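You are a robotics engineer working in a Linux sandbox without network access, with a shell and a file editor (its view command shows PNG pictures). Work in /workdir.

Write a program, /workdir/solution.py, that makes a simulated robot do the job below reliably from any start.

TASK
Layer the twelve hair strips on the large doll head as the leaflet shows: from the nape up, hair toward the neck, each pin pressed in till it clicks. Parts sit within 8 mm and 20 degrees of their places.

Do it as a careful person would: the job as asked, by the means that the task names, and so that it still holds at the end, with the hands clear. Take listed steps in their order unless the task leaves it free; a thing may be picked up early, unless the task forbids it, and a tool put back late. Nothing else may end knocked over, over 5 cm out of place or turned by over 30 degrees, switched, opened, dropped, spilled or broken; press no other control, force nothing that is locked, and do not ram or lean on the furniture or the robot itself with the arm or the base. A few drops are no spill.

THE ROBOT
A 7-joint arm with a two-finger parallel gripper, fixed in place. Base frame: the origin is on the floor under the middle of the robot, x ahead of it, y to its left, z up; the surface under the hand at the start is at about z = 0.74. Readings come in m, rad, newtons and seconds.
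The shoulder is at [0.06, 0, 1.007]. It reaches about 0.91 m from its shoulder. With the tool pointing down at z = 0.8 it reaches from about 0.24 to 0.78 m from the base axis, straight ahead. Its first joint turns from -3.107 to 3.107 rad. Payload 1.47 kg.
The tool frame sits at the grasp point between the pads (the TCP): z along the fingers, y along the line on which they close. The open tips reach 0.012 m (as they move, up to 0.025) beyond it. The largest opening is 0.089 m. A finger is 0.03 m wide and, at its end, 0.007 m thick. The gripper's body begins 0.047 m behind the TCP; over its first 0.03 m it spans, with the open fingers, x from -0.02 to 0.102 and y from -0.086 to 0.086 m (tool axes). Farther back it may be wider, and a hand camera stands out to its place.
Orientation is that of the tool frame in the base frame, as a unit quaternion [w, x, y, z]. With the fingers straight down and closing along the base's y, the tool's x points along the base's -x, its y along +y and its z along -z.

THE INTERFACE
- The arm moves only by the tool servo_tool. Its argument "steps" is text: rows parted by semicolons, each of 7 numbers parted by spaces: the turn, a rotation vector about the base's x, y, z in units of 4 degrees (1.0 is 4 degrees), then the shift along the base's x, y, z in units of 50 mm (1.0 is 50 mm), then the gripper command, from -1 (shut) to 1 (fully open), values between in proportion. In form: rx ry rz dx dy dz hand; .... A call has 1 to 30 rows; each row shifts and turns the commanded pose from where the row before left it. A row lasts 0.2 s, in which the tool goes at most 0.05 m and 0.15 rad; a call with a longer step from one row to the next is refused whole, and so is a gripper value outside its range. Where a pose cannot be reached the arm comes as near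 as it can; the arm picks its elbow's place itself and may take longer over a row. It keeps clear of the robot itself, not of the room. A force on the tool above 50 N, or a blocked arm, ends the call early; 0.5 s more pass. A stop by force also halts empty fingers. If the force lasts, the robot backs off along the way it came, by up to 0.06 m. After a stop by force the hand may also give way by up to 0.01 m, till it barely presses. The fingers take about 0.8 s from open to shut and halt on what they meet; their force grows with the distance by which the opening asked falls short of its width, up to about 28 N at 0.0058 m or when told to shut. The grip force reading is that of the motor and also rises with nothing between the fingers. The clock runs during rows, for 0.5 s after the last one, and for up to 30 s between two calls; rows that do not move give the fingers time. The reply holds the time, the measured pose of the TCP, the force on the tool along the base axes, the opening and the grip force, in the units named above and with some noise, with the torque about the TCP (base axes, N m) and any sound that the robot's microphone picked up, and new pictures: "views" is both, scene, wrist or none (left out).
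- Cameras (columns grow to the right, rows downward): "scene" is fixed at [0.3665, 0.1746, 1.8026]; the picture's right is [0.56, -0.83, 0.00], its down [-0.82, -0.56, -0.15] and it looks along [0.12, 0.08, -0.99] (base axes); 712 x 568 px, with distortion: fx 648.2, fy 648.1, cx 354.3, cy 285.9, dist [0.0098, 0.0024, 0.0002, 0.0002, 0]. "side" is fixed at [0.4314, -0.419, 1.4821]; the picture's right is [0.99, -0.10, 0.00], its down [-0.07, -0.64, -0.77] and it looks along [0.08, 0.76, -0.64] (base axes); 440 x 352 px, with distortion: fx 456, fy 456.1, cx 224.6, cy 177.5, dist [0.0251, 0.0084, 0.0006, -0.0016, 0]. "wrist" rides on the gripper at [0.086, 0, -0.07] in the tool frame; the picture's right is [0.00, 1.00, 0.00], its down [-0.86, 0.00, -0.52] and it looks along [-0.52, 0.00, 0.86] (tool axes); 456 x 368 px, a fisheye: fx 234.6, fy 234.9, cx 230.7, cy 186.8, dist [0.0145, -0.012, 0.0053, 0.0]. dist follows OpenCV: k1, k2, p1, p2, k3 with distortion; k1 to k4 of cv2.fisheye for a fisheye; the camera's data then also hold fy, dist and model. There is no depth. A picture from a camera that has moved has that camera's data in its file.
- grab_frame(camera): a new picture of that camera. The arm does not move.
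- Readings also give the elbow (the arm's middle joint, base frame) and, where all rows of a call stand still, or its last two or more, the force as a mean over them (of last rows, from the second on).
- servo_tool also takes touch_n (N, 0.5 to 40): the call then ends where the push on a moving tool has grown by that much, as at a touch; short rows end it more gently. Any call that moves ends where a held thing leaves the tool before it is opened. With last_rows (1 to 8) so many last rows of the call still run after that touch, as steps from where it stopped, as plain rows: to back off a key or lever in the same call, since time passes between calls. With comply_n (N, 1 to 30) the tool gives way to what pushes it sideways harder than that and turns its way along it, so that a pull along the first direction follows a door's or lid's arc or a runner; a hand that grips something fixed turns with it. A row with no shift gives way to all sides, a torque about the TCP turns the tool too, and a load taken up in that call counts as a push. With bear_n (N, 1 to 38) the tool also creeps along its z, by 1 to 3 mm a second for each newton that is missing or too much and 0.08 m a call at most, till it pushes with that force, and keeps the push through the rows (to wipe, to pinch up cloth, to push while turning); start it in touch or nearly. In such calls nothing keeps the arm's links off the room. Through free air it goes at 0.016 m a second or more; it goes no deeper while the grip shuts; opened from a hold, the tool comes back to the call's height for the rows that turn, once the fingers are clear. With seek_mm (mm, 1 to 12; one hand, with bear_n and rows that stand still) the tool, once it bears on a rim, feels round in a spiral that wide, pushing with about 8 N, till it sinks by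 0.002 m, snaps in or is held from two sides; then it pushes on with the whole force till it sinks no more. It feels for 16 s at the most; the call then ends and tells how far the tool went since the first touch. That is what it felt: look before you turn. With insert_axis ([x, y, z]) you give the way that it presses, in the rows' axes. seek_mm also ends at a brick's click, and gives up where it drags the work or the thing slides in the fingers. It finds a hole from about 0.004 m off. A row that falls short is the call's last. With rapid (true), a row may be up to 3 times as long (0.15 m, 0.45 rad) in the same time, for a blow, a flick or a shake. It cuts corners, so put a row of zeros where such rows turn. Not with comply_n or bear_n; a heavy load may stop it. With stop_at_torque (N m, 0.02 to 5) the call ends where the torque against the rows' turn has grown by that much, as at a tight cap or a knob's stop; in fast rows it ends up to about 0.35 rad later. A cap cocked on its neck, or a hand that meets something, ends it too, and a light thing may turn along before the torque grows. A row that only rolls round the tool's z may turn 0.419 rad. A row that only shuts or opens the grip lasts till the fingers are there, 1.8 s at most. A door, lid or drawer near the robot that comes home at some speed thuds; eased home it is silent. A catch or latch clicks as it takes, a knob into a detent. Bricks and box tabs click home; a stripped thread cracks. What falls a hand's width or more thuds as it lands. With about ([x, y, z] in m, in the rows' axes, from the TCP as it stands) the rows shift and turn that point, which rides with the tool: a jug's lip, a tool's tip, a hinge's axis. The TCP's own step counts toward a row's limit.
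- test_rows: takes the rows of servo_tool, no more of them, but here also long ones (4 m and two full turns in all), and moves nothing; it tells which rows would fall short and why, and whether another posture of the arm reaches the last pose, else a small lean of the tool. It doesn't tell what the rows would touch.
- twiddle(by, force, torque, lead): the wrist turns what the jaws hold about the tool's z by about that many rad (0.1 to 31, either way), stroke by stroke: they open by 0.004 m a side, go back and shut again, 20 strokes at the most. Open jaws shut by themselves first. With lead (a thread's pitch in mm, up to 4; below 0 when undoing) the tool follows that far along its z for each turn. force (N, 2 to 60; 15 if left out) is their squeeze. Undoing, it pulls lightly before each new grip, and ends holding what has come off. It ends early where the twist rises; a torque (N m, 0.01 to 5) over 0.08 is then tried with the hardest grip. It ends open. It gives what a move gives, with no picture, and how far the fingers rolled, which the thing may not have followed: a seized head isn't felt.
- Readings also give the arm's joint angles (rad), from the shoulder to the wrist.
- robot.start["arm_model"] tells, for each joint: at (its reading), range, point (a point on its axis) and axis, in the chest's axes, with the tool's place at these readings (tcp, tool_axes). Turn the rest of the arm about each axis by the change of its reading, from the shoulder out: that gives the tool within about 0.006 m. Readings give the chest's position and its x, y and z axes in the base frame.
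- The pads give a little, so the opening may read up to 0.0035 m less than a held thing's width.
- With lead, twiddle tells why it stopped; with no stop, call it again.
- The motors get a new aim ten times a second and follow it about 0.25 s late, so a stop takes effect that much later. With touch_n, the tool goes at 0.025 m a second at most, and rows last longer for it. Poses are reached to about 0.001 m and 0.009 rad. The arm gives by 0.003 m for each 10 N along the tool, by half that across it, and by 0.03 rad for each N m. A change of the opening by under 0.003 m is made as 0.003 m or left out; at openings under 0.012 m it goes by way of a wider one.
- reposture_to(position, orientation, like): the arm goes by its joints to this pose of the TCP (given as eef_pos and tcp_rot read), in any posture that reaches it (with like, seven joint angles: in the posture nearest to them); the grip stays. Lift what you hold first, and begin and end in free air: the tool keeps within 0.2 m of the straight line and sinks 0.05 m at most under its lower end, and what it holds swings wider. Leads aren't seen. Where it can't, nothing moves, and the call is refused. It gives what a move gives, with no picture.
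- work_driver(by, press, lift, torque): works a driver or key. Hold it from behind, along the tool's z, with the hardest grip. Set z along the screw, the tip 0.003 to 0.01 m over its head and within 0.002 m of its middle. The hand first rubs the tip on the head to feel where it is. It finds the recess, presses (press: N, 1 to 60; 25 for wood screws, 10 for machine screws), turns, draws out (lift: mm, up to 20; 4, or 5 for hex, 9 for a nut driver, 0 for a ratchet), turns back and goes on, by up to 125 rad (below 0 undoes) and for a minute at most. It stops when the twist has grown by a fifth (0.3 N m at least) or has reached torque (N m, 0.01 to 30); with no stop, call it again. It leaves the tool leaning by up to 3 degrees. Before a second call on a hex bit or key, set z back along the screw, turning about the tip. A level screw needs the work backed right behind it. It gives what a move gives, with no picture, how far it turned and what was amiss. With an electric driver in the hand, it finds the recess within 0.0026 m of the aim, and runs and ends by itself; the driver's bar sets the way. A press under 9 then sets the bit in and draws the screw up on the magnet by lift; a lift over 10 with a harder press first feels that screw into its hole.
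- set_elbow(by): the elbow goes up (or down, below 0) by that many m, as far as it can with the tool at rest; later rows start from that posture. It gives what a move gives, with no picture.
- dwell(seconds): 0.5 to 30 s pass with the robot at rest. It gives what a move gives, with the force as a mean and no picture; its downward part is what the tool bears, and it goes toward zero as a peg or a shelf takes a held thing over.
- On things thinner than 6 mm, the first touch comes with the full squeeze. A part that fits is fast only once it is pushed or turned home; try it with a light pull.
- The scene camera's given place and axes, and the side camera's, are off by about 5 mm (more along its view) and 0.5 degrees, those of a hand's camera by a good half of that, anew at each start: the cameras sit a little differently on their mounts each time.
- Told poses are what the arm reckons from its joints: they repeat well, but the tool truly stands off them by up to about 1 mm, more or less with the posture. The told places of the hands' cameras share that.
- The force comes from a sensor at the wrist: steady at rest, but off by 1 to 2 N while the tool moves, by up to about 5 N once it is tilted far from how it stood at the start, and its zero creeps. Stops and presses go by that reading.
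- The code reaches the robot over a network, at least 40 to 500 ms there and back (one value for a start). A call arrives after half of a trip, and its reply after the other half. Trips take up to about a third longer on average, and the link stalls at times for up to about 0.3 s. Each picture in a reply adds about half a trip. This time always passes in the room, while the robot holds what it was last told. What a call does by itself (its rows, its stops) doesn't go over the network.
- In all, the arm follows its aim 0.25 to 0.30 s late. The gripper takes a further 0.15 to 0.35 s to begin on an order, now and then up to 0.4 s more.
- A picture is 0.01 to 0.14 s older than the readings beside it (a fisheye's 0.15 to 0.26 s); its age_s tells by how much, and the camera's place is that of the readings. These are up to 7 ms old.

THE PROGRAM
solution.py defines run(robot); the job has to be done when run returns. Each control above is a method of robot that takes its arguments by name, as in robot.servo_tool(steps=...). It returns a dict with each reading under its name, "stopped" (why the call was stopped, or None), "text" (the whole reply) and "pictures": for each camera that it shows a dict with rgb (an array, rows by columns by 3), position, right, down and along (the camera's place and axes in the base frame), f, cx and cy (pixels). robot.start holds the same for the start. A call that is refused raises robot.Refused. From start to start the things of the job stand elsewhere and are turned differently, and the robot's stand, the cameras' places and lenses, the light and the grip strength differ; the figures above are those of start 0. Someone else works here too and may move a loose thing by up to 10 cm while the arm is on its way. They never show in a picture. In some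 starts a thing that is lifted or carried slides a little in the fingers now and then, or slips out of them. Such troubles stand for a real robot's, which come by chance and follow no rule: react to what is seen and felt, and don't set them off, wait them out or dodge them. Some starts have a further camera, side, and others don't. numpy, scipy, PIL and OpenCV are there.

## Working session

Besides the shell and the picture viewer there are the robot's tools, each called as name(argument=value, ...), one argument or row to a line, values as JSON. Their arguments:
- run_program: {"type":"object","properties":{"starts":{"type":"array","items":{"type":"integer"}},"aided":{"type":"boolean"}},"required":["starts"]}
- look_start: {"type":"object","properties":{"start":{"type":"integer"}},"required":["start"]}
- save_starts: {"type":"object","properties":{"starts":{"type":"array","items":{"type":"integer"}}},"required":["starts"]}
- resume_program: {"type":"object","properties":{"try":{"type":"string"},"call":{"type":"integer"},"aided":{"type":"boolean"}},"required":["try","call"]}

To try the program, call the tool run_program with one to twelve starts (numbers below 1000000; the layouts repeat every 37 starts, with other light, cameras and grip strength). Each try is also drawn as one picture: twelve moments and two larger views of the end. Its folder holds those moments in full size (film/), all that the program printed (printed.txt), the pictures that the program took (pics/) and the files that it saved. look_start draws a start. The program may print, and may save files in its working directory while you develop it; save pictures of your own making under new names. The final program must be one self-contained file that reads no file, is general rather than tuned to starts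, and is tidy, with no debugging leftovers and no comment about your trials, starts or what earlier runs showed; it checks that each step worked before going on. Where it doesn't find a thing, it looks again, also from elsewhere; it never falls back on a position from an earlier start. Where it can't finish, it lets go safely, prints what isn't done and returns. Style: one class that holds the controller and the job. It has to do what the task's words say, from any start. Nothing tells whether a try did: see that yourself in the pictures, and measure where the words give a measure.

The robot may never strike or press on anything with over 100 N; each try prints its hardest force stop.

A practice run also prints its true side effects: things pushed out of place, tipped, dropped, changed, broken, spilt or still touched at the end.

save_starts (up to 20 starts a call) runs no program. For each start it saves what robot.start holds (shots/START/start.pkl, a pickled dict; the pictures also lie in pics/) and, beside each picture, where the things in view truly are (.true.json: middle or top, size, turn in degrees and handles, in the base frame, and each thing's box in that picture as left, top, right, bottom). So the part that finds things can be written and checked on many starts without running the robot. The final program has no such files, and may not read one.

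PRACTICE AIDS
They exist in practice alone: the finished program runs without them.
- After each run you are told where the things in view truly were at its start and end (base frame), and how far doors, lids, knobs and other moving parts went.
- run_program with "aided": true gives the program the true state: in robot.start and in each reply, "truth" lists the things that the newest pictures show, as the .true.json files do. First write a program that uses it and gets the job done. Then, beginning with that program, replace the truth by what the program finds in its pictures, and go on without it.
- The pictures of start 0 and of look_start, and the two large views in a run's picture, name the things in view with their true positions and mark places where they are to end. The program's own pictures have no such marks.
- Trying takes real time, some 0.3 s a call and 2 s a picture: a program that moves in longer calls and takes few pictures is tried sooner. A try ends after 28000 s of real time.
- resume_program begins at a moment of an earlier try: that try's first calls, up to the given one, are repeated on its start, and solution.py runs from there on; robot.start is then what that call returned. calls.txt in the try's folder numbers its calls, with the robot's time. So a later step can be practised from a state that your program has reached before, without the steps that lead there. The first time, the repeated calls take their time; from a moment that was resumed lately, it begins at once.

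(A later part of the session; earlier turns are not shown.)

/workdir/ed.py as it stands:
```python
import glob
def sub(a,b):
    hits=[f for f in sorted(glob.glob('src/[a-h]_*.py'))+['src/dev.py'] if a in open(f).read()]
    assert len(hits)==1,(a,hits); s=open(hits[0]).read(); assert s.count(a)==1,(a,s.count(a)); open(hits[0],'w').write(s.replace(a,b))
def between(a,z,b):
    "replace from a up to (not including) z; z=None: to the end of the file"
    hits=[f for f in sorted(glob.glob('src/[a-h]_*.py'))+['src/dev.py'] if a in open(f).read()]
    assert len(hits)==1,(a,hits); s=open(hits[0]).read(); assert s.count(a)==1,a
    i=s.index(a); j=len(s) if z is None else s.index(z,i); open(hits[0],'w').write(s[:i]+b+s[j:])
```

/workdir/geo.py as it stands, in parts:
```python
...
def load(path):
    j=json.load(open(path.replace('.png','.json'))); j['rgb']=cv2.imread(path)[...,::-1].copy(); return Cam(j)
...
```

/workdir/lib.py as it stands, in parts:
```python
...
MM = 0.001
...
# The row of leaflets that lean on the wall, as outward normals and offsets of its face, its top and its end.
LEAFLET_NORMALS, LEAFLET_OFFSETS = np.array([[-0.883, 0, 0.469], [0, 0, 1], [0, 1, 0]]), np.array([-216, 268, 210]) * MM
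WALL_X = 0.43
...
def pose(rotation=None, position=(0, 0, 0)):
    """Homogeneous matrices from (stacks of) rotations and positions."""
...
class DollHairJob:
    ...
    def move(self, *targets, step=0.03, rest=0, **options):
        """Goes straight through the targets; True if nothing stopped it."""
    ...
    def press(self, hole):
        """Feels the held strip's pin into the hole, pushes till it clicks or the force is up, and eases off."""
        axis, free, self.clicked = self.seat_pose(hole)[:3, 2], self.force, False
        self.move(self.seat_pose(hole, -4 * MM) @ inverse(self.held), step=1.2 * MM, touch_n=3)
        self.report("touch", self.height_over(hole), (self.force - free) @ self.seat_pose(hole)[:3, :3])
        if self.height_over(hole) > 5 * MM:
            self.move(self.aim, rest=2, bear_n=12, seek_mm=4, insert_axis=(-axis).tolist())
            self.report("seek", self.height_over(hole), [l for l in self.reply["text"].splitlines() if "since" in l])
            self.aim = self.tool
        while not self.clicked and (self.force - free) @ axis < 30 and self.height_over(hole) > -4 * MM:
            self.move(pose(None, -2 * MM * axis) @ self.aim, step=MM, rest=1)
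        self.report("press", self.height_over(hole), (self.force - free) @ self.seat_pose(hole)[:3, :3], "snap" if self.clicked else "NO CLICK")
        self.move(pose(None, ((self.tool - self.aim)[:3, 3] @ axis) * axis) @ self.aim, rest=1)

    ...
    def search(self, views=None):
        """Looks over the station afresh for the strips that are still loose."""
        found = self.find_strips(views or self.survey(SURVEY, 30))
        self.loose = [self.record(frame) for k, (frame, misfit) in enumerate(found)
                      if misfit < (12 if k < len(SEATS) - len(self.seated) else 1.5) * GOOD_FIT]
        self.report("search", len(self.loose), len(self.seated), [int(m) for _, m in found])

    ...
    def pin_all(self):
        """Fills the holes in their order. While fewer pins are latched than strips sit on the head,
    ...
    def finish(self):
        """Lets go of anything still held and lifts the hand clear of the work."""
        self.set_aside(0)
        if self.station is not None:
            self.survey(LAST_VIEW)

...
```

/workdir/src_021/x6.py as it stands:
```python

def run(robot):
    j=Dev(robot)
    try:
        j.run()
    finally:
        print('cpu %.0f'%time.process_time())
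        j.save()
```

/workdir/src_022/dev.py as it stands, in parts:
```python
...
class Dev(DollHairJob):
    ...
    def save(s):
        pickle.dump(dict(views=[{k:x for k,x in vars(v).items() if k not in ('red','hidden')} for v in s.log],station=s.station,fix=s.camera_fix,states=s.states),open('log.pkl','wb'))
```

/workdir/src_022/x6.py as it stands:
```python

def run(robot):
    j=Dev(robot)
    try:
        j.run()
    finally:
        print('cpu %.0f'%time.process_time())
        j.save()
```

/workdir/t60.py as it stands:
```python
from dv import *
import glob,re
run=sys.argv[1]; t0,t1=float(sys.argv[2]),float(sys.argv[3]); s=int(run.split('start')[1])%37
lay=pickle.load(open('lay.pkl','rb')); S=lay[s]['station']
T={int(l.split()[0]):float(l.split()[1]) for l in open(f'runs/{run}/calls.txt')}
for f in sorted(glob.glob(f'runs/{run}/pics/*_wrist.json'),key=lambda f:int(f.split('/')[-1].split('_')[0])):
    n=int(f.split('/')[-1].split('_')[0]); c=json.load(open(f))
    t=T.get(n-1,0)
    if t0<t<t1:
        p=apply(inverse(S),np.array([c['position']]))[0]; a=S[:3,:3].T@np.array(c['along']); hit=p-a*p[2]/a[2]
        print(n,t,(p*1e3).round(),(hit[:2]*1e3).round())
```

View /workdir/v/a.png

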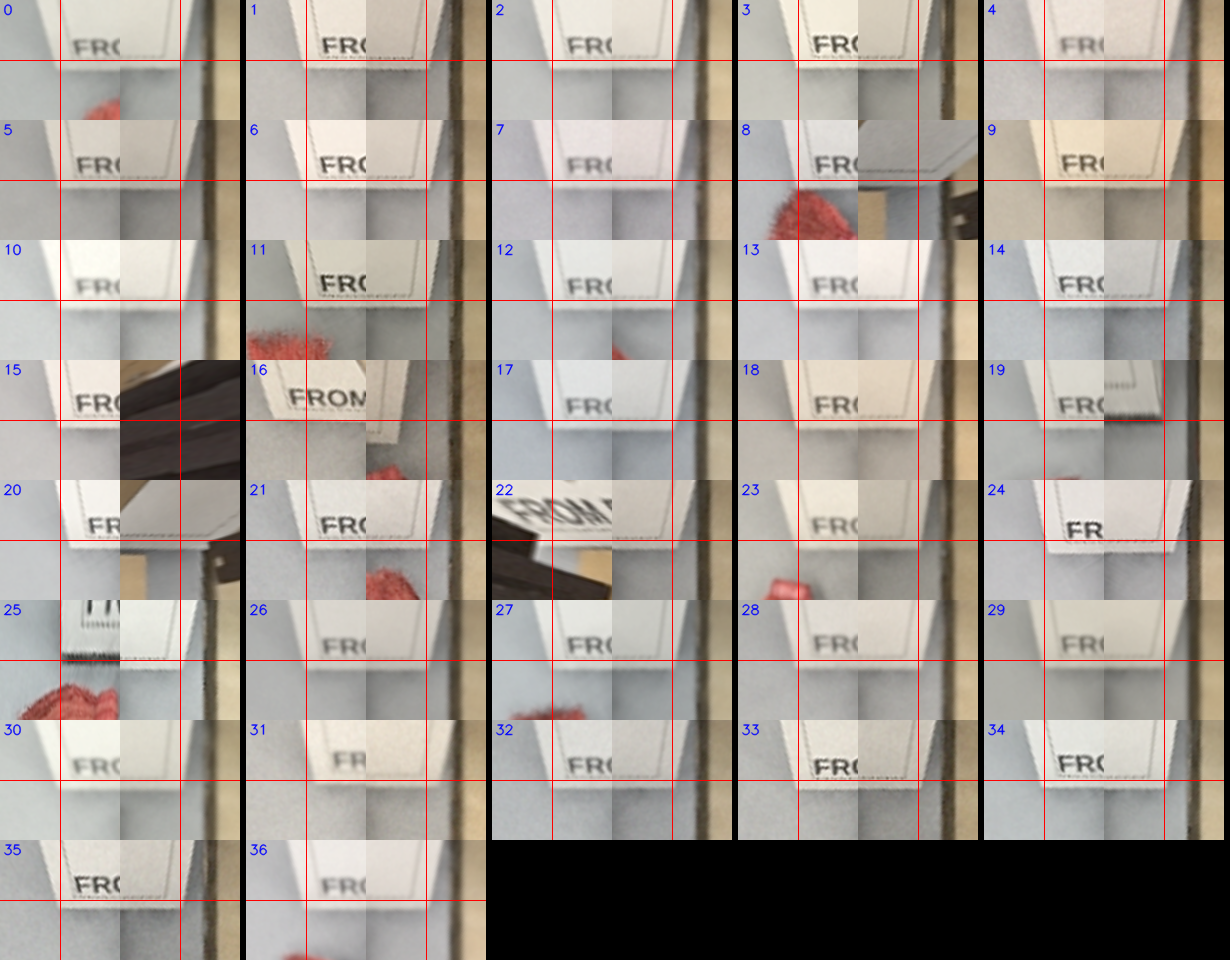

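```bash
cd /workdir && python - <<'EOF'
from ed import *
sub("np.array([-216, 268, 210]) * MM","np.array([-214, 268, 220]) * MM")
EOF
./mk.sh src/dev.py src/x6.py; wc -l runs/022_start162/calls.txt; python t60.py 022_start162 0 3000 | awk '{printf "%s@%s ", $1, $2}'; echo; awk '{d=$2-p; p=$2; printf "%s%s ", substr($4,1,1), (d>7?"("$1":"d")":"")} END{print ""}' runs/022_start162/calls.txt | tr -d ' ' | fold -w 200
```

```text
672 runs/022_start162/calls.txt
7@9.5 17@21.1 19@23.8 22@29.9 24@33.0 27@35.7 29@38.2 32@59.3 34@60.8 37@66.4 41@72.5 43@75.6 61@101.4 81@136.8 86@147.6 106@193.7 123@222.3 128@230.4 148@260.8 165@285.0 171@292.3 185@315.1 222@374.8 229@388.4 244@416.3 261@440.2 265@447.5 277@468.4 294@492.1 300@503.1 319@540.3 335@565.5 339@573.0 359@604.9 363@613.1 379@642.8 397@680.7 402@695.8 421@732.2 425@737.2 439@756.5 453@777.4 457@782.4 471@803.0 477@811.2 495@839.2 512@867.2 518@874.8 541@906.5 545@914.6 562@942.4 584@977.4 588@982.5 612@1024.2 616@1029.9 632@1059.8 650@1084.9 654@1091.5 673@1115.4 
srsssgsrssrssgsgrgrgrgrgrgsgrgr(31:17.6)sgsgssrsssssrssssgsssssssssssssrsgsrsgssrsssssssssrsssgss(88:15.8)ssssssssrrsgsrsgssrssssssssrssrssgsssssssssssrrsgsrsssgsssssssrsssgssssssssssssssssssssssssssr
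ssssssgsrsssgssrsssssrrsssgsssssssssssssrsgrsgssrsssssrsgsssssssssssrrssgrrsssgssrssrsssssssrsssgssssssssssssrsgsrsgssrsssssrssssssrsgsrsgssrsssssssssrsgsssssssssssssrrsgsrssgssrsssssrssssssssgsrsgssr
sssssssrsgss(394:8.1)ssssss(400:8.1)rsssgsrsgs(410:9.5)sssssssssrsgsrsssgssrsssssssssrssssgssssssssssssrrsgsrsssgssrssssssssrssrssssssgsrsgssrsssssssrssssgssssssssssssssrssrsssgsrsgssssssssrssssssssrs
srsgsrsgssrsssssssrsssgsssssssssssssssrsgsrsgssssssssrssssssrsgsrsgssrsssssrsssgssssssssssssssrsgsrsgsrsssgsrsgssrssg
```

View /workdir/runs/022_start162/film.png

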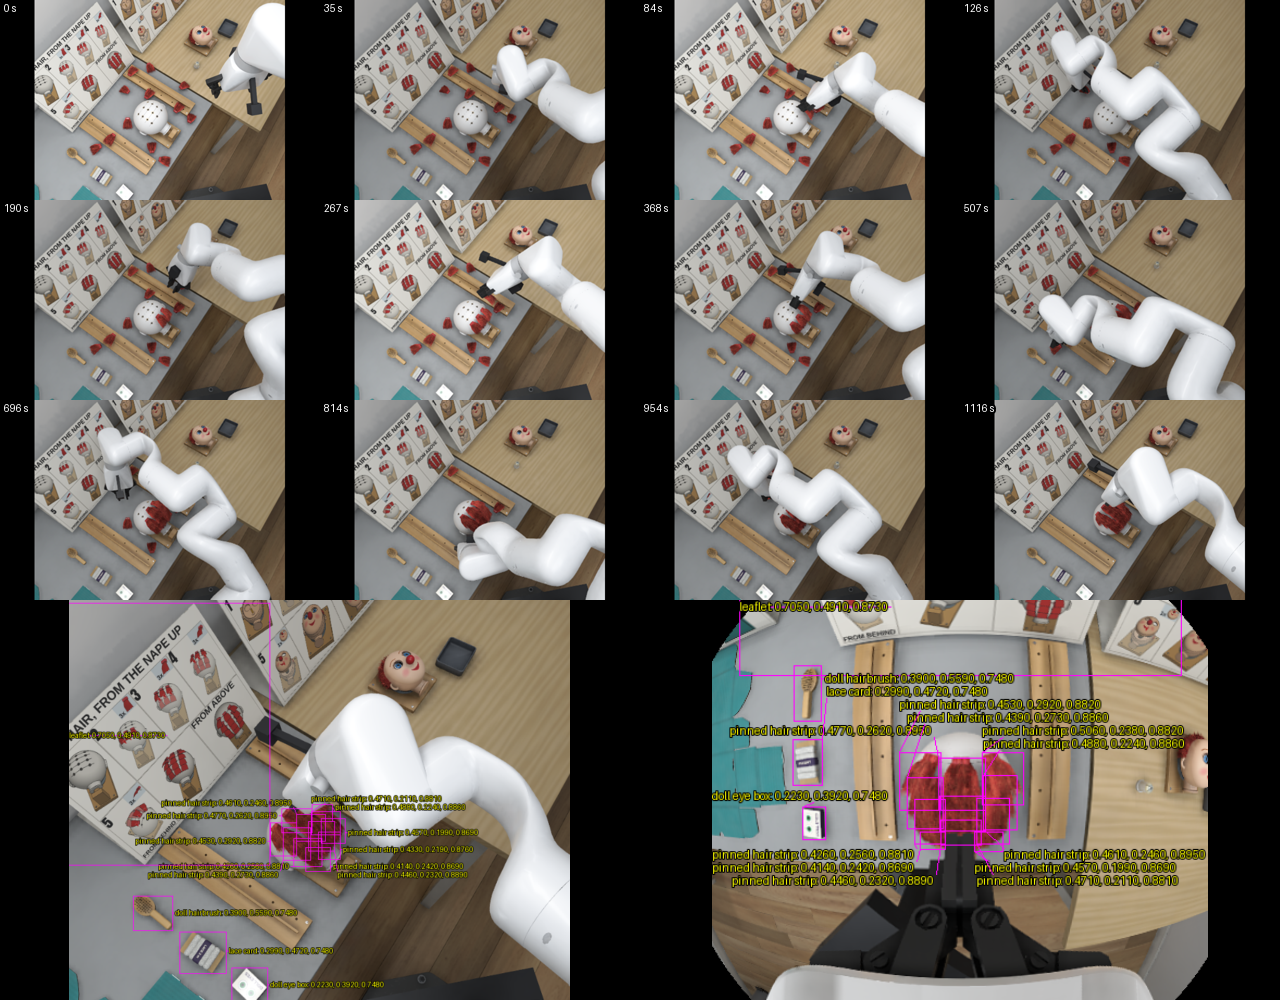

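```bash
cd /workdir && awk '{d=$2-p; p=$2} $1>=166 && $1<=206 {printf "%s:%s:%.1f ", $1, substr($4,1,1), d}' runs/022_start162/calls.txt; cat > solution.py <<'EOF'
def run(robot):
    print(robot.start["text"][:1200])
EOF
```

```text
166:s:1.0 167:s:1.2 168:s:1.3 169:s:1.2 170:s:1.3 171:s:1.3 172:s:1.3 173:s:1.2 174:s:1.3 175:s:1.2 176:s:1.1 177:s:2.9 178:s:1.0 179:s:1.1 180:s:1.1 181:s:3.9 182:r:2.7 183:s:1.0 184:s:1.7 185:s:1.5 186:s:1.4 187:s:1.1 188:s:5.7 189:g:0.4 190:s:1.2 191:r:4.0 192:s:1.0 193:s:1.1 194:s:1.1 195:g:0.4 196:s:2.6 197:s:1.2 198:r:4.1 199:s:1.0 200:s:2.3 201:s:1.5 202:s:1.6 203:s:1.4 204:r:1.1 205:r:2.5 206:s:1.1 
```

resume_program(
  try="022_start162",
  call=175,
)

```text
start 162: the program ran to its end; ended at 299 s after 0 calls; force stops 1, the hardest at 50 N; side effects: wig strip is still touched; picture: runs/024_start162/film.png
truly, at the start (base frame, m): pinned hair strip middle [0.637, 0.338, 0.744], turned 133.0 degrees; pinned hair strip middle [0.408, 0.482, 0.744], turned -165.0 degrees; pinned hair strip middle [0.432, 0.421, 0.756], turned -135.0 degrees; pinned hair strip middle [0.37, 0.267, 0.744], turned 83.0 degrees; pinned hair strip middle [0.313, 0.229, 0.744], turned -24.0 degrees; pinned hair strip middle [0.461, 0.09, 0.744], turned 56.0 degrees; pinned hair strip middle [0.513, 0.132, 0.751], turned 40.0 degrees; pinned hair strip middle [0.612, 0.086, 0.744], turned 28.0 degrees; pinned hair strip middle [0.597, 0.241, 0.751], turned 44.0 degrees; pinned hair strip middle [0.732, 0.215, 0.74], turned -81.0 degrees; pinned hair strip middle [0.488, 0.348, 0.744], turned -100.0 degrees; pinned hair strip middle [0.715, 0.296, 0.756], turned 45.0 degrees
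truly, at the end (base frame, m): pinned hair strip middle [0.433, 0.219, 0.876], turned -47.0 degrees; pinned hair strip middle [0.408, 0.482, 0.744], turned -165.0 degrees; pinned hair strip middle [0.432, 0.421, 0.756], turned -135.0 degrees; pinned hair strip middle [0.37, 0.267, 0.744], turned 83.0 degrees; pinned hair strip middle [0.313, 0.229, 0.744], turned -24.0 degrees; pinned hair strip middle [0.457, 0.199, 0.869], turned -32.0 degrees; pinned hair strip middle [0.513, 0.132, 0.751], turned 40.0 degrees; pinned hair strip middle [0.414, 0.242, 0.869], turned -59.0 degrees; pinned hair strip middle [0.472, 0.21, 0.883], turned -37.0 degrees; pinned hair strip middle [0.732, 0.215, 0.74], turned -81.0 degrees; pinned hair strip middle [0.488, 0.348, 0.744], turned -100.0 degrees; pinned hair strip middle [0.715, 0.296, 0.756], turned 45.0 degrees; cracked eye middle [0.7, 0.007, 0.757], turned -45.0 degrees; leaflet middle [0.705, 0.491, 0.873], turned -45.0 degrees; lace card middle [0.299, 0.472, 0.748], turned 48.0 degrees; doll eye box middle [0.223, 0.392, 0.748], turned 39.0 degrees
truly, parts that move: teal mailer right inner wall turns from 90 (shut) to 0 (open) degrees: 0 at the start, 0 to 0 on the way, 0 at the end
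clock: 298.6
eef_pos: [0.4948, 0.2173, 0.9095]
tcp_rot: [-0.318, 0.862, 0.368, 0.146]
wrist_force: [-10.6, -15.1, 31.2]
moment: [0.02, 0.67, 0.35]
grip_width: 0.018
grip_force: 23.3
joint angles: [0.145, 0.061, 0.077, 2.272, 0.963, 0.878, -1.255]
elbow: [0.129, 0.014, 1.296]
joints allow a turn about the tool's z of: [4.363, -1.745]
chest position: [-0.0007, -0.0005, 1.0071]
chest axes: [[1.0, 0.0, 0.0008], [0.0, 1.0, 0.0006], [-0.0008, -0.0006, 1.0]]
stops so far: 1, the hardest at 50 N
```

```bash
cd /workdir && awk '{d=$2-p; p=$2} $1>=148 && $1<=170 {printf "%s:%s:%.1f ", $1, substr($4,1,1), d}' runs/022_start162/calls.txt; cat > solution.py <<'EOF'
def run(robot):
    for l in robot.start["text"].splitlines():
        if not l.startswith(("chest", "joint", "elbow")): print(l[:300])
EOF
```

```text
148:s:1.2 149:s:1.7 150:s:1.2 151:r:2.2 152:s:2.9 153:s:1.0 154:s:1.1 155:g:0.4 156:s:2.4 157:s:1.3 158:s:1.2 159:s:1.3 160:s:1.3 161:s:1.3 162:s:1.2 163:s:1.3 164:s:1.2 165:s:1.3 166:s:1.0 167:s:1.2 168:s:1.3 169:s:1.2 170:s:1.3 
```

resume_program(
  try="022_start162",
  call=168,
)

```text
start 162: the program ran to its end; ended at 290 s after 0 calls; force stops 1, the hardest at 50 N; side effects: wig strip is still touched; picture: runs/025_start162/film.png
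truly, at the start (base frame, m): pinned hair strip middle [0.637, 0.338, 0.744], turned 133.0 degrees; pinned hair strip middle [0.408, 0.482, 0.744], turned -165.0 degrees; pinned hair strip middle [0.432, 0.421, 0.756], turned -135.0 degrees; pinned hair strip middle [0.37, 0.267, 0.744], turned 83.0 degrees; pinned hair strip middle [0.313, 0.229, 0.744], turned -24.0 degrees; pinned hair strip middle [0.461, 0.09, 0.744], turned 56.0 degrees; pinned hair strip middle [0.513, 0.132, 0.751], turned 40.0 degrees; pinned hair strip middle [0.612, 0.086, 0.744], turned 28.0 degrees; pinned hair strip middle [0.597, 0.241, 0.751], turned 44.0 degrees; pinned hair strip middle [0.732, 0.215, 0.74], turned -81.0 degrees; pinned hair strip middle [0.488, 0.348, 0.744], turned -100.0 degrees; pinned hair strip middle [0.715, 0.296, 0.756], turned 45.0 degrees
truly, at the end (base frame, m): pinned hair strip middle [0.433, 0.219, 0.876], turned -47.0 degrees; pinned hair strip middle [0.408, 0.482, 0.744], turned -165.0 degrees; pinned hair strip middle [0.432, 0.421, 0.756], turned -135.0 degrees; pinned hair strip middle [0.37, 0.267, 0.744], turned 83.0 degrees; pinned hair strip middle [0.313, 0.229, 0.744], turned -24.0 degrees; pinned hair strip middle [0.457, 0.199, 0.869], turned -32.0 degrees; pinned hair strip middle [0.513, 0.132, 0.751], turned 40.0 degrees; pinned hair strip middle [0.414, 0.242, 0.869], turned -59.0 degrees; pinned hair strip middle [0.472, 0.21, 0.884], turned -37.0 degrees; pinned hair strip middle [0.732, 0.215, 0.74], turned -81.0 degrees; pinned hair strip middle [0.488, 0.348, 0.744], turned -100.0 degrees; pinned hair strip middle [0.715, 0.296, 0.756], turned 45.0 degrees; cracked eye middle [0.7, 0.007, 0.757], turned -45.0 degrees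; leaflet middle [0.705, 0.491, 0.873], turned -45.0 degrees; lace card middle [0.299, 0.472, 0.748], turned 48.0 degrees; doll eye box middle [0.223, 0.392, 0.748], turned 39.0 degrees
truly, parts that move: teal mailer right inner wall turns from 90 (shut) to 0 (open) degrees: 0 at the start, 0 to 0 on the way, 0 at the end
clock: 289.8
eef_pos: [0.4947, 0.2169, 0.9103]
tcp_rot: [-0.316, 0.862, 0.367, 0.147]
wrist_force: [-3.4, -5.0, 8.4]
moment: [0.04, 0.09, 0.05]
grip_width: 0.018
grip_force: 23.3
stops so far: 1, the hardest at 50 N
```

resume_program(
  try="022_start162",
  call=165,
)

```text
start 162: the program ran to its end; ended at 286 s after 0 calls; force stops 0; side effects: wig strip is still touched; picture: runs/026_start162/film.png
truly, at the start (base frame, m): pinned hair strip middle [0.637, 0.338, 0.744], turned 133.0 degrees; pinned hair strip middle [0.408, 0.482, 0.744], turned -165.0 degrees; pinned hair strip middle [0.432, 0.421, 0.756], turned -135.0 degrees; pinned hair strip middle [0.37, 0.267, 0.744], turned 83.0 degrees; pinned hair strip middle [0.313, 0.229, 0.744], turned -24.0 degrees; pinned hair strip middle [0.461, 0.09, 0.744], turned 56.0 degrees; pinned hair strip middle [0.513, 0.132, 0.751], turned 40.0 degrees; pinned hair strip middle [0.612, 0.086, 0.744], turned 28.0 degrees; pinned hair strip middle [0.597, 0.241, 0.751], turned 44.0 degrees; pinned hair strip middle [0.732, 0.215, 0.74], turned -81.0 degrees; pinned hair strip middle [0.488, 0.348, 0.744], turned -100.0 degrees; pinned hair strip middle [0.715, 0.296, 0.756], turned 45.0 degrees
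truly, at the end (base frame, m): pinned hair strip middle [0.433, 0.219, 0.876], turned -47.0 degrees; pinned hair strip middle [0.408, 0.482, 0.744], turned -165.0 degrees; pinned hair strip middle [0.432, 0.421, 0.756], turned -135.0 degrees; pinned hair strip middle [0.37, 0.267, 0.744], turned 83.0 degrees; pinned hair strip middle [0.313, 0.229, 0.744], turned -24.0 degrees; pinned hair strip middle [0.457, 0.199, 0.869], turned -32.0 degrees; pinned hair strip middle [0.513, 0.132, 0.751], turned 40.0 degrees; pinned hair strip middle [0.414, 0.242, 0.869], turned -59.0 degrees; pinned hair strip middle [0.474, 0.209, 0.888], turned -37.0 degrees; pinned hair strip middle [0.732, 0.215, 0.74], turned -81.0 degrees; pinned hair strip middle [0.488, 0.348, 0.744], turned -100.0 degrees; pinned hair strip middle [0.715, 0.296, 0.756], turned 45.0 degrees; cracked eye middle [0.7, 0.007, 0.757], turned -45.0 degrees; leaflet middle [0.705, 0.491, 0.873], turned -45.0 degrees; lace card middle [0.299, 0.472, 0.748], turned 48.0 degrees; doll eye box middle [0.223, 0.392, 0.748], turned 39.0 degrees
truly, parts that move: teal mailer right inner wall turns from 90 (shut) to 0 (open) degrees: 0 at the start, 0 to 0 on the way, 0 at the end
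clock: 286.3
eef_pos: [0.4967, 0.2157, 0.9143]
tcp_rot: [-0.317, 0.862, 0.367, 0.149]
wrist_force: [-5.4, -10.1, 24.1]
moment: [0.02, 0.4, 0.15]
grip_width: 0.018
grip_force: 23.3
```

resume_program(
  try="022_start162",
  call=157,
)

```text
start 162: the program ran to its end; ended at 276 s after 0 calls; force stops 0; side effects: wig strip is still touched; picture: runs/027_start162/film.png
truly, at the start (base frame, m): pinned hair strip middle [0.637, 0.338, 0.744], turned 133.0 degrees; pinned hair strip middle [0.408, 0.482, 0.744], turned -165.0 degrees; pinned hair strip middle [0.432, 0.421, 0.756], turned -135.0 degrees; pinned hair strip middle [0.37, 0.267, 0.744], turned 83.0 degrees; pinned hair strip middle [0.313, 0.229, 0.744], turned -24.0 degrees; pinned hair strip middle [0.461, 0.09, 0.744], turned 56.0 degrees; pinned hair strip middle [0.513, 0.132, 0.751], turned 40.0 degrees; pinned hair strip middle [0.612, 0.086, 0.744], turned 28.0 degrees; pinned hair strip middle [0.597, 0.241, 0.751], turned 44.0 degrees; pinned hair strip middle [0.732, 0.215, 0.74], turned -81.0 degrees; pinned hair strip middle [0.488, 0.348, 0.744], turned -100.0 degrees; pinned hair strip middle [0.715, 0.296, 0.756], turned 45.0 degrees
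truly, at the end (base frame, m): pinned hair strip middle [0.433, 0.219, 0.876], turned -47.0 degrees; pinned hair strip middle [0.408, 0.482, 0.744], turned -165.0 degrees; pinned hair strip middle [0.432, 0.421, 0.756], turned -135.0 degrees; pinned hair strip middle [0.37, 0.267, 0.744], turned 83.0 degrees; pinned hair strip middle [0.313, 0.229, 0.744], turned -24.0 degrees; pinned hair strip middle [0.457, 0.199, 0.869], turned -32.0 degrees; pinned hair strip middle [0.513, 0.132, 0.751], turned 40.0 degrees; pinned hair strip middle [0.414, 0.242, 0.869], turned -59.0 degrees; pinned hair strip middle [0.474, 0.208, 0.887], turned -36.0 degrees; pinned hair strip middle [0.732, 0.215, 0.74], turned -81.0 degrees; pinned hair strip middle [0.488, 0.348, 0.744], turned -100.0 degrees; pinned hair strip middle [0.715, 0.296, 0.756], turned 45.0 degrees; cracked eye middle [0.7, 0.007, 0.757], turned -45.0 degrees; leaflet middle [0.705, 0.491, 0.873], turned -45.0 degrees; lace card middle [0.299, 0.472, 0.748], turned 48.0 degrees; doll eye box middle [0.223, 0.392, 0.748], turned 39.0 degrees
truly, parts that move: teal mailer right inner wall turns from 90 (shut) to 0 (open) degrees: 0 at the start, 0 to 0 on the way, 0 at the end
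clock: 276.2
eef_pos: [0.4964, 0.2138, 0.9161]
tcp_rot: [-0.316, 0.862, 0.369, 0.145]
wrist_force: [-1.6, -3.4, 3.1]
moment: [0.02, 0.11, 0.1]
grip_width: 0.018
grip_force: 23.3
```

```bash
cd /workdir && python - <<'EOF'
from ed import *
sub("""            self.move(pose(None, -2 * MM * axis) @ self.aim, step=MM, rest=1)
""","""            if not self.move(pose(None, -2 * MM * axis) @ self.aim, step=MM, rest=1):
                break
""")
EOF
cat mkres.py src/x7.py; awk '$2>1130 && $2<1420' runs/022_start159/calls.txt | awk '{printf "%s:%s:%s ", $1,$2,substr($4,1,1)}'
```

```text
from dv import *
out={}
for run,call,hole in (('016_start108',93,1),('016_start104',97,1)):
    L=pickle.load(open(f'runs/{run}/log.pkl','rb')); st=[s for s in L['states'] if s['call']<call][-1]
    held=[v['held'] for v in L['views'] if v['call']<call][-1]
    loose=sorted([s['frame'] for s in st['loose']],key=lambda f:np.linalg.norm(f[:3,3]-st['plan'][:3,3]))[1:]
    clock=float([l.split()[1] for l in open(f'runs/{run}/full.txt') if l.split()[0]==str(call)][0])
    s0=pickle.load(open(f'shots/{int(run.split("start")[1])%37}/start.pkl','rb'))
    out[clock]=dict(station=L['station'].tolist(),fix=L['fix'].tolist(),held=held.tolist(),loose=[f.tolist() for f in loose],seated=st['seated'],hole=hole,model=json.loads(json.dumps(s0['arm_model'],default=lambda a:a.tolist())))
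open('src/x7.py','w').write('STATES=%r\n'%out+'''
def run(robot):
    S=STATES[min(STATES,key=lambda c:abs(c-robot.start['clock']))]; robot.start.setdefault('arm_model',S['model'])
    j=Dev(robot)
    try:
        j.station=np.array(S['station']); j.camera_fix=np.array(S['fix']); j.held=np.array(S['held']); j.seated=S['seated']; hole=S['hole']
        j.loose=[SimpleNamespace(frame=np.array(f),measured=False,failures=0,pushes=0) for f in S['loose']]; j.opening=0; j.latched=1
        over=j.seat_pose(hole,POISED)@inverse(j.held)
        j.draw_out(hole); j.back_off(over); j.set_aside(hole)
        def go_on(n):
            for _ in range(30):
                if j.latched<len(j.seated): ok=j.unpin(j.seated[-1])
                elif len(j.seated)<n: ok=j.step(min(set(range(12))-set(j.seated)))
                else: break
                if not ok: j.search()
        go_on(6); j.review()
        for _ in range(4):
            if not j.unpin(j.seated[-1]): j.search()
        j.review(); go_on(6); j.review()
    finally: j.save()
''')
STATES={226.6: {'station': [[0.9999999068960884, 0.0004315180350039585, 0.0, 0.4595536943635836], [-0.0004315180350039585, 0.9999999068960884, 0.0, -0.15218520495249446], [0.0, 0.0, 1.0, 0.74], [0.0, 0.0, 0.0, 1.0]], 'fix': [[0.9999932610491797, -0.0024539492378676405, -0.002730565759141923, -0.0020877596057118715], [0.002442690532791942, 0.9999885337442834, -0.004118937110353889, -0.00016803424611478622], [0.0027406421123594557, 0.004112239425910248, 0.999987789109305, -0.0024554113900338943], [0.0, 0.0, 0.0, 1.0]], 'held': [[4.7347827143618834e-17, -0.9925461516413217, -0.12186934340514753, -0.011190131729041012], [-0.9999999999999993, -3.5221117663998344e-16, 7.406322694632969e-17, -3.4595921467014974e-17], [-1.960812680178015e-16, 0.1218693434051474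, -0.9925461516413221, 0.02601828398980424], [0.0, 0.0, 0.0, 1.0]], 'loose': [[[0.26452431792351366, -0.917601018159702, -0.29670735868760845, 0.5662377012787612], [0.9643767092611246, 0.25101991167651383, 0.08346596058633039, -0.09136090482628394], [-0.0021089954441591554, -0.30821644247864605, 0.9513139212289623, 0.749654142448691], [0.0, 0.0, 0.0, 1.0]], [[-0.8112302056653451, 0.5558040534919899, 0.18162435832793858, 0.567288791263394], [-0.5847229202057919, -0.7722451005825843, -0.2484685316336965, -0.1686449276002366], [0.0021587038179951526, -0.3077651032005852, 0.9514599209897172, 0.7496269435686822], [0.0, 0.0, 0.0, 1.0]], [[-0.46918724167090065, -0.8396037456530289, -0.2737314058318053, 0.6217232443119202], [0.883092735001039, -0.44721577037647076, -0.14193405551510466, 0.07123968819522272], [-0.003248636889098581, -0.30832386383798466, 0.9512759018005129, 0.7496551587234023], [0.0, 0.0, 0.0, 1.0]], [[-0.5230115882691106, -0.7211699941458215, -0.4542826411827093, 0.4760039029015197], [0.47052709307119717, -0.6887137031784989, 0.551613714242245, 0.05212958760364152], [-0.7106779391694883, 0.07474807420845368, 0.6995352687176937, 0.7471459572938111], [0.0, 0.0, 0.0, 1.0]], [[0.9997969222274333, 0.01798314157978759, 0.009095104368495652, 0.41354277004462775], [-0.017920804679871886, 0.9998156722534268, -0.006889577349521884, -0.0729596464586241], [-0.009217324133303555, 0.0067251866405691535, 0.9999349042815103, 0.7502572965750237], [0.0, 0.0, 0.0, 1.0]], [[0.9737034893878279, -0.22428463782404862, -0.03997394138816221, 0.4917626559805408], [0.22586916848469626, 0.9274853317129063, 0.29791622679107643, -0.2546098652741463], [-0.029742788739471823, -0.2991109504741268, 0.9537546884940935, 0.7497261894908693], [0.0, 0.0, 0.0, 1.0]], [[-0.45332175604438746, -0.8479748889298547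, -0.2746597408453505, 0.3454284247302944], [0.8913454229624984, -0.43069242518157624, -0.14144741727942245, -0.07325471154286542], [0.001649988072505913, -0.3089378944636195, 0.9510807825330863, 0.7497061856418954], [0.0, 0.0, 0.0, 1.0]], [[-0.9452775952047308, -0.30425986851142794, 0.11779728527165037, 0.3350982026706709], [-0.3155849780322096, 0.9442852069077722, -0.09344286840393419, -0.17882212721484572], [-0.08280331904200268, -0.12550450361861076, -0.9886314934934429, 0.7540101645839729], [0.0, 0.0, 0.0, 1.0]], [[0.9570541248308932, -0.2878892841901127, -0.034163755541188695, 0.32905667483403794], [0.28474868430801303, 0.9113321128104125, 0.2973078655961946, 0.04254963708106097], [-0.05445722109168898, -0.2942678035548808, 0.9541702525555688, 0.7497547347239996], [0.0, 0.0, 0.0, 1.0]], [[0.5650032628538627, 0.28920354752169997, -0.7727435674694105, 0.34493016567437784], [-0.20782377571176303, 0.9562445538196804, 0.2059262769515062, -0.3466235631624819], [0.7984864377141263, 0.04424546746352143, 0.600384666189551, 0.7472812193470895], [0.0, 0.0, 0.0, 1.0]]], 'seated': [0], 'hole': 1, 'model': {'at': [-0.57352, -0.16476, -0.07348, 1.6448, -0.01152, 1.66278, 2.49652], 'range': [[-3.05433, 3.05433], [-2.02458, 2.05949], [-3.05433, 3.05433], [-0.05236, 3.15905], [-3.05433, 3.05433], [-1.65806, 3.10669], [-3.05433, 3.05433]], 'point': [[0.06, 0.0, 0.0], [0.06, 0.0, 0.0], [0.0196, 0.0261, 0.289], [0.0609, -0.0052, 0.2976], [0.3269, -0.2074, 0.4057], [0.3269, -0.2074, 0.4057], [0.3874, -0.2531, 0.3086]], 'axis': [[0.0, 0.0, 1.0], [0.5427, 0.84, 0.0], [-0.1378, 0.089, 0.9865], [0.602, 0.7984, 0.012], [0.7945, -0.6005, 0.0902], [0.6029, 0.7978, 0.0006], [-0.001, 0.0015, -1.0]], 'slides': [False, False, False, False, False, False, False], 'tcp': [0.3873, -0.2529, 0.1588], 'tool_axes':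 [[-1.0, 0.002, 0.001], [0.002, 1.0, 0.0015], [-0.001, 0.0015, -1.0]]}}, 203.8: {'station': [[0.7074301988221463, -0.7067832155579664, 0.0, 0.504086572847842], [0.7067832155579664, 0.7074301988221463, 0.0, 0.2881749262933431], [0.0, 0.0, 1.0, 0.74], [0.0, 0.0, 0.0, 1.0]], 'fix': [[0.9999959916539622, -0.0022680458204180553, 0.001694887655608404, -0.0019745169316157376], [0.0022701851800449417, 0.9999966275757302, -0.0012613867030126745, -0.0013188657542421165], [-0.0016920210568884407, 0.0012652293557758848, 0.9999977681272195, 0.002005116730883922], [0.0, 0.0, 0.0, 1.0]], 'held': [[3.5940237176813257e-16, -0.9702957262759957, -0.24192189559966756, -0.01080640514571835], [-0.9999999999999996, -8.236021324582167e-17, 1.0364294239533333e-16, -5.938118202426434e-17], [-2.3202392619623307e-16, 0.2419218955996675, -0.9702957262759958, 0.02720085230270063], [0.0, 0.0, 0.0, 1.0]], 'loose': [[[-0.3551368926032144, 0.8913458549359173, 0.28174519410398163, 0.5403092411138949], [-0.9347775624624686, -0.33593765396557784, -0.11548506987844435, 0.372104784124641], [-0.008288318819768188, -0.30438209463873056, 0.9525139601257715, 0.7496555677566361], [0.0, 0.0, 0.0, 1.0]], [[0.42895432099739256, 0.8571111101483486, 0.28523452693868084, 0.4707395194458438], [-0.9020683843183976, 0.42309915549776633, 0.08520407637122687, 0.39003155505412146], [-0.047653126978853634, -0.2938497055934278, 0.9546630452739827, 0.749790277552704], [0.0, 0.0, 0.0, 1.0]], [[-0.5565680181419599, -0.7883069307066877, -0.2623055931186633, 0.6366570822315141], [0.8305524025742674, -0.535680500577958, -0.1524109834580833, 0.29220098277710843], [-0.020365356850374473, -0.3026856195797064, 0.9528728498283526, 0.7497247651927078], [0.0, 0.0, 0.0, 1.0]], [[-0.985928677427414, 0.16051565746040022, -0.04668368811786734,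 0.4986200967518156], [-0.1614222376403112, -0.986750472286371, 0.016320742563330687, 0.5557097969304411], [-0.04344541657558028, 0.023626873527386665, 0.9987763846957413, 0.7500409596828054], [0.0, 0.0, 0.0, 1.0]], [[-0.9301101451389865, -0.336706987984923, -0.14670897093107332, 0.40916314862432757], [0.3669690848310643, -0.835509918681112, -0.408970495957511, 0.34217850544920614], [0.015126423496142906, -0.4342252641516871, 0.9006773069666032, 0.7554439171494299], [0.0, 0.0, 0.0, 1.0]], [[-0.8065840714465604, 0.5907677664184432, -0.02038582472341456, 0.549117730632256], [-0.590902256531393, -0.806742836577542, 0.0007203172428080982, 0.21900730773213384], [-0.016020577854693654, 0.012627026244756338, 0.9997919279997294, 0.750137940406773], [0.0, 0.0, 0.0, 1.0]], [[0.7301945089061729, 0.6789131935950744, 0.07676493161470604, 0.6952617895573784], [-0.6829147758699053, 0.7286890578580306, 0.05137767858256084, 0.1605764406610215], [-0.021056781848868545, -0.08993960484965778, 0.9957246001870483, 0.7406822869066741], [0.0, 0.0, 0.0, 1.0]], [[-0.8972394692248664, -0.4233605538860302, -0.12540803912985582, 0.2897663432189746], [0.44138243573312874, -0.8522851136399306, -0.2806984689913032, 0.3814816765121088], [0.011953254425968807, -0.3072066511016407, 0.9515677554580886, 0.7496833313197971], [0.0, 0.0, 0.0, 1.0]], [[0.8498225360414776, -0.11770356856076182, -0.5137582380693217, 0.4151227216544075], [0.15795213197230065, 0.9868195351775486, 0.03518989908157893, 0.16913550823142515], [0.5028446889860093, -0.11105437830193321, 0.8572130095947768, 0.7486936130190031], [0.0, 0.0, 0.0, 1.0]], [[0.7879855130972307, -0.5885485977740292, -0.18080204425591265, 0.5367524151397024], [0.6156122337844353, 0.7483651864899199, 0.2469233185927236, 0.07754627923844461], [-0.010020417348122503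, -0.30587594823413344, 0.952018642426732, 0.7496698219510805], [0.0, 0.0, 0.0, 1.0]]], 'seated': [0], 'hole': 1, 'model': {'at': [1.31999, -0.21153, 0.00227, 1.79088, 0.0, 1.56329, -1.82038], 'range': [[-3.05433, 3.05433], [-2.02458, 2.05949], [-3.05433, 3.05433], [-0.05236, 3.15905], [-3.05433, 3.05433], [-1.65806, 3.10669], [-3.05433, 3.05433]], 'point': [[0.06, 0.0, 0.0], [0.06, 0.0, 0.0], [0.0447, -0.0596, 0.2865], [0.0574, -0.0098, 0.2975], [0.1418, 0.3228, 0.372], [0.1418, 0.3228, 0.372], [0.1605, 0.3963, 0.2749]], 'axis': [[0.0, 0.0, 1.0], [-0.9687, 0.2482, 0.0], [-0.0521, -0.2033, 0.9777], [-0.9692, 0.2461, -0.0005], [0.2461, 0.9692, -0.0087], [-0.9692, 0.2461, -0.0005], [0.0002, -0.0012, -1.0]], 'slides': [False, False, False, False, False, False, False], 'tcp': [0.1605, 0.3962, 0.1251], 'tool_axes': [[-1.0, -0.0009, -0.0002], [-0.0009, 1.0, -0.0012], [0.0002, -0.0012, -1.0]]}}}

def run(robot):
    S=STATES[min(STATES,key=lambda c:abs(c-robot.start['clock']))]; robot.start.setdefault('arm_model',S['model'])
    j=Dev(robot)
    try:
        j.station=np.array(S['station']); j.camera_fix=np.array(S['fix']); j.held=np.array(S['held']); j.seated=S['seated']; hole=S['hole']
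        j.loose=[SimpleNamespace(frame=np.array(f),measured=False,failures=0,pushes=0) for f in S['loose']]; j.opening=0; j.latched=1
        over=j.seat_pose(hole,POISED)@inverse(j.held)
        j.draw_out(hole); j.back_off(over); j.set_aside(hole)
        def go_on(n):
            for _ in range(30):
                if j.latched<len(j.seated): ok=j.unpin(j.seated[-1])
                elif len(j.seated)<n: ok=j.step(min(set(range(12))-set(j.seated)))
                else: break
                if not ok: j.search()
        go_on(6); j.review()
        for _ in range(4):
            if not j.unpin(j.seated[-1]): j.search()
        j.review(); go_on(6); j.review()
    finally: j.save()
669:1131.0:s 670:1132.1:s 671:1133.5:s 672:1134.6:s 673:1136.8:s 674:1138.1:s 675:1139.8:s 676:1141.5:s 677:1144.8:r 678:1145.8:s 679:1146.8:s 680:1150.1:r 681:1151.1:s 682:1152.2:s 683:1153.6:s 684:1155.0:s 685:1156.0:s 686:1159.3:s 687:1160.5:s 688:1161.8:s 689:1163.0:s 690:1164.3:s 691:1165.5:s 692:1166.6:s 693:1167.8:s 694:1169.0:s 695:1170.1:s 696:1173.7:s 697:1175.5:r 698:1176.6:s 699:1177.6:s 700:1179.4:r 701:1180.5:s 702:1181.5:s 703:1181.9:g 704:1185.0:r 705:1185.3:g 706:1188.2:s 707:1191.3:r 708:1192.6:s 709:1193.6:s 710:1195.9:s 711:1197.3:s 712:1199.0:s 713:1202.1:s 714:1204.1:r 715:1206.1:s 716:1207.1:s 717:1214.0:s 718:1217.0:s 719:1218.1:s 720:1219.2:s 721:1220.8:s 722:1222.3:s 723:1223.9:s 724:1224.9:s 725:1226.0:s 726:1227.0:s 727:1229.1:s 728:1233.5:r 729:1234.5:s 730:1234.9:g 731:1239.2:r 732:1241.0:r 733:1242.8:s 734:1243.9:s 735:1245.0:s 736:1245.4:g 737:1247.9:s 738:1248.9:s 739:1253.0:r 740:1254.0:s 741:1255.1:s 742:1256.3:s 743:1257.3:s 744:1258.4:s 745:1260.6:s 746:1261.9:s 747:1263.5:s 748:1264.8:s 749:1266.0:r 750:1267.2:s 751:1268.3:s 752:1270.9:r 753:1271.9:s 754:1274.0:s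 755:1275.0:s 756:1275.4:g 757:1277.9:s 758:1295.8:s 759:1297.0:s 760:1298.3:s 761:1299.5:s 762:1300.8:s 763:1301.8:s 764:1303.5:s 765:1304.5:s 766:1305.5:s 767:1309.4:s 768:1311.2:r 769:1312.3:s 770:1313.3:s 771:1314.4:s 772:1314.8:g 773:1315.9:s 774:1319.6:r 775:1320.7:s 776:1321.0:g 777:1327.6:s 778:1329.3:r 779:1330.3:s 780:1330.8:g 781:1331.8:s 782:1334.9:r 783:1335.9:s 784:1337.0:s 785:1338.0:s 786:1338.4:g 787:1340.0:s 788:1342.4:r 789:1343.5:s 790:1344.5:s 791:1345.5:s 792:1346.0:g 793:1352.5:s 794:1354.2:r 795:1355.3:s 796:1356.3:s 797:1357.4:s 798:1357.8:g 799:1358.8:s 800:1362.0:r 801:1363.0:s 802:1363.4:g 803:1364.9:s 804:1367.3:r 805:1368.4:s 806:1369.4:s 807:1370.5:s 808:1370.9:g 809:1376.2:s 810:1378.0:r 811:1379.0:s 812:1379.4:g 813:1380.4:s 814:1383.4:r 815:1384.5:s 816:1384.9:g 817:1386.4:s 818:1388.7:r 819:1389.8:s 820:1390.9:s 821:1391.9:s 822:1392.4:g 823:1397.0:s 824:1398.7:r 825:1399.7:s 826:1400.8:s 827:1401.8:s 828:1402.2:g 829:1403.4:s 830:1406.4:r 831:1407.6:s 832:1408.6:s 833:1409.7:s 834:1410.0:g 835:1411.5:s 836:1413.8:r 837:1414.8:s 838:1415.9:s 839:1417.1:s 840:1417.5:g 
```

```bash
cd /workdir && cat > mkres2.py <<'EOF'
from dv import *
L=pickle.load(open('runs/023_start159/log.pkl','rb')); s0=pickle.load(open('shots/11/start.pkl','rb'))
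S=dict(station=L['station'].tolist(),fix=L['fix'].tolist(),model=json.loads(json.dumps(s0['arm_model'],default=lambda a:a.tolist())))
open('src/x8.py','w').write('S=%r\n'%S+'''
def run(robot):
    robot.start.setdefault('arm_model',S['model'])
    j=Dev(robot)
    try:
        j.station=np.array(S['station']); j.camera_fix=np.array(S['fix']); j.seated=list(range(11)); j.latched=11
        j.search(); print(j.pin_all()); j.finish()
    finally: j.save()
''')
EOF
python mkres2.py; ./mk.sh src/dev.py src/x8.py
```

```text
(no output)
```

resume_program(
  try="022_start159",
  call=779,
)

```text
start 159: the program ran to its end; ended at 1998 s after 390 calls; force stops 0; side effects: none; picture: runs/028_start159/film.png
truly, at the start (base frame, m): pinned hair strip middle [0.235, 0.608, 0.751], turned 0.0 degrees; pinned hair strip middle [0.385, 0.591, 0.744], turned -178.0 degrees; pinned hair strip middle [0.429, 0.506, 0.744], turned -58.0 degrees; pinned hair strip middle [0.375, 0.367, 0.744], turned 2.0 degrees; pinned hair strip middle [0.533, 0.342, 0.744], turned -22.0 degrees; pinned hair strip middle [0.543, 0.458, 0.744], turned -9.0 degrees; pinned hair strip middle [0.592, 0.291, 0.751], turned 169.0 degrees; pinned hair strip middle [0.51, 0.529, 0.744], turned -101.0 degrees; pinned hair strip middle [0.491, 0.588, 0.744], turned -180.0 degrees; pinned hair strip middle [0.409, 0.287, 0.75], turned 138.0 degrees; pinned hair strip middle [0.673, 0.44, 0.744], turned -107.0 degrees; pinned hair strip middle [0.641, 0.558, 0.751], turned -66.0 degrees
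truly, at the end (base frame, m): pinned hair strip middle [0.488, 0.404, 0.887], turned 13.0 degrees; pinned hair strip middle [0.421, 0.364, 0.868], turned -15.0 degrees; pinned hair strip middle [0.42, 0.382, 0.881], turned -9.0 degrees; pinned hair strip middle [0.418, 0.403, 0.886], turned -9.0 degrees; pinned hair strip middle [0.452, 0.4, 0.895], turned -1.0 degrees; pinned hair strip middle [0.49, 0.426, 0.882], turned 14.0 degrees; pinned hair strip middle [0.483, 0.364, 0.869], turned 15.0 degrees; pinned hair strip middle [0.498, 0.391, 0.877], turned 63.0 degrees; pinned hair strip middle [0.414, 0.426, 0.882], turned -14.0 degrees; pinned hair strip middle [0.452, 0.38, 0.889], turned -1.0 degrees; pinned hair strip middle [0.452, 0.362, 0.876], turned -1.0 degrees; pinned hair strip middle [0.451, 0.423, 0.895], turned -2.0 degrees; doll eye box middle [0.18, 0.335, 0.748], turned 84.0 degrees; lace card middle [0.178, 0.445, 0.748], turned 93.0 degrees; leaflet middle [0.452, 0.746, 0.873], turned 0.0 degrees; doll hairbrush middle [0.18, 0.571, 0.748], turned 88.0 degrees
truly, parts that move: teal mailer right inner wall turns from 90 (shut) to 0 (open) degrees: 0 at the start, 0 to 0 on the way, 0 at the end; teal mailer right wall top turns from 90 (shut) to 0 (open) degrees: 0 at the start, 0 to 0 on the way, 0 at the end; teal mailer right lid wing turns from 90 (shut) to 0 (open) degrees: 0 at the start, 0 to 0 on the way, 0 at the end; teal mailer right back ear turns from 90 (shut) to 0 (open) degrees: 0 at the start, 0 to 0 on the way, 0 at the end; teal mailer right front ear turns from 90 (shut) to 0 (open) degrees: -0 at the start, -0 to -0 on the way, -0 at the end
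None
```

```bash
cd /workdir && cut -c1-150 runs/028_start159/notes.txt | sed 's/mm//g' | head -90
```

```text
1382/37 search 3 11 [24, 30, 32]
1402/45 inspect 2 23.4 <516.7 486.6 743.7 y160 t18> <516.0 486.9 743.8 y160 t18>
1402/45 CARRY at [76, -64, 4] hair -20 tilt 18 fails 0 hand -3,-7 cost 5.0 hair skew 7
1420/54 grip hair 27.9 27.2
1433/60 put <408.5 560.8 747.7 y-90 t9> -0.1 pitch 6 fall 1 <407.8 560.9 743.8 y-90 t18>
1451/70 inspect 2 29.9 <406.9 561.7 744.2 y-86 t18> <407.8 560.9 743.8 y-90 t18>
1451/70 PIN 11 at [151, 45, 4] hair 93 tilt 18 fails 0 hand 17,-2 cost 0.0 lean -0
1468/80 grip pinning 18.0 18.0
1480/88 in hand 1.0 0.0
1484/89 touch 0.2 [-0.3 0.6 1.1]
1492/96 press -1.6 [-1.9 4.7 16.3] snap
1526/123 review [9, 18, 9, 18, 36, 18, 18, 36, 18, 9, 36, 9] [0, 0, 0, 0, 0, 0, 18, 0, 0, 9, 0, 0]
1572/156 search 2 10 [32, 98]
1602/173 inspect 2 68.2 <235.8 609.3 752.1 y-5 t170> <235.5 609.0 751.2 y-5 t173>
1613/180 inspect 3 55.3 <234.9 609.7 752.3 y-5 t170> <235.5 609.0 751.2 y-5 t173>
1613/180 CARRY at [199, 217, 12] hair -4 tilt 170 fails 0 hand -35,-10 cost 6.5 pin skew 0
1630/188 grip pin 4.0 4.0
1644/195 put <505.0 591.4 764.5 y122 t75> 0.4 pitch 68 fall 1 <497.0 590.6 743.8 y150 t18>
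1673/213 inspect 2 21.0 <528.0 579.5 752.5 y-28 t169> <497.0 590.6 743.8 y150 t18>
1673/213 CARRY at [169, -76, 12] hair -27 tilt 169 fails 0 hand 20,10 cost 12.3 pin skew 0
1688/221 grip pin 4.0 4.0
1700/227 put <391.8 576.0 751.9 y-90 t172> 0.2 pitch 22 fall 1 <392.6 575.9 751.5 y-90 t173>
1721/241 inspect 2 33.6 <391.2 575.1 752.0 y-90 t171> <392.6 575.9 751.5 y-90 t173>
1721/241 CARRY at [164, 61, 12] hair -90 tilt 171 fails 0 hand -43,6 cost 6.1 pin skew 0
1736/250 grip pin 4.0 4.0
1753/258 put <235.3 328.2 767.1 y-143 t70> 0.3 pitch 74 fall 4 <242.8 320.3 743.8 y-150 t18>
1773/269 inspect 2 31.1 <245.0 316.7 744.2 y-153 t17> <242.8 320.3 743.8 y-150 t18>
1773/269 PIN 6 at [-94, 208, 4] hair 28 tilt 17 fails 0 hand 38,3 cost 4.9 lean 21
1786/275 grip pinning 18.0 18.4
1801/282 touch 6.2 [-0.8 0.3 0.4]
1809/283    STOP stopped in row 3: it sank and bears again, or is held from two sides; the coanded pose is now the measured one [2.6 0.3 4.4] 18.0
1809/283 seek 1.5 ['the tool went since the first touch: [-0.0006, -0.0008, 0.0005]']
1819/291 press -0.5 [-3.4 -3.1 19.8] snap
1821/293     heard: pop latched 12
1840/306 inspect 2 42.5 <535.3 540.8 752.3 y-95 t170> <534.7 543.9 751.1 y-104 t173>
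1840/306 CARRY at [130, -83, 12] hair -96 tilt 170 fails 0 hand -42,8 cost 5.8 pin skew 0
1856/314 grip pin 4.0 4.0
1877/324 put <239.5 405.9 766.6 y-173 t70> -0.1 pitch 74 fall 4 <242.5 395.3 743.8 y-180 t18>
1901/338 inspect 2 25.7 <244.5 391.6 744.1 y-174 t18> <242.5 395.3 743.8 y-180 t18>
1901/338 PIN 9 at [-19, 208, 4] hair 5 tilt 18 fails 0 hand 66,-2 cost 6.8 lean 49
1914/344 grip pinning 18.0 18.0
1938/356 in hand 1.0 0.0
1941/357 touch 6.6 [0.2 -0.4 -0.2]
1959/358 seek -0.4 ['the tool went since the first touch: [-0.0001, -0.0003, -0.0004]']
1962/361 press -1.3 [-2.2 3.5 15.0] snap
1992/384 review [9, 18, 9, 18, 36, 18, 18, 36, 18, 9, 36, 9] [0, 0, 0, 0, 0, 0, 0, 0, 0, 0, 0, 0]
```

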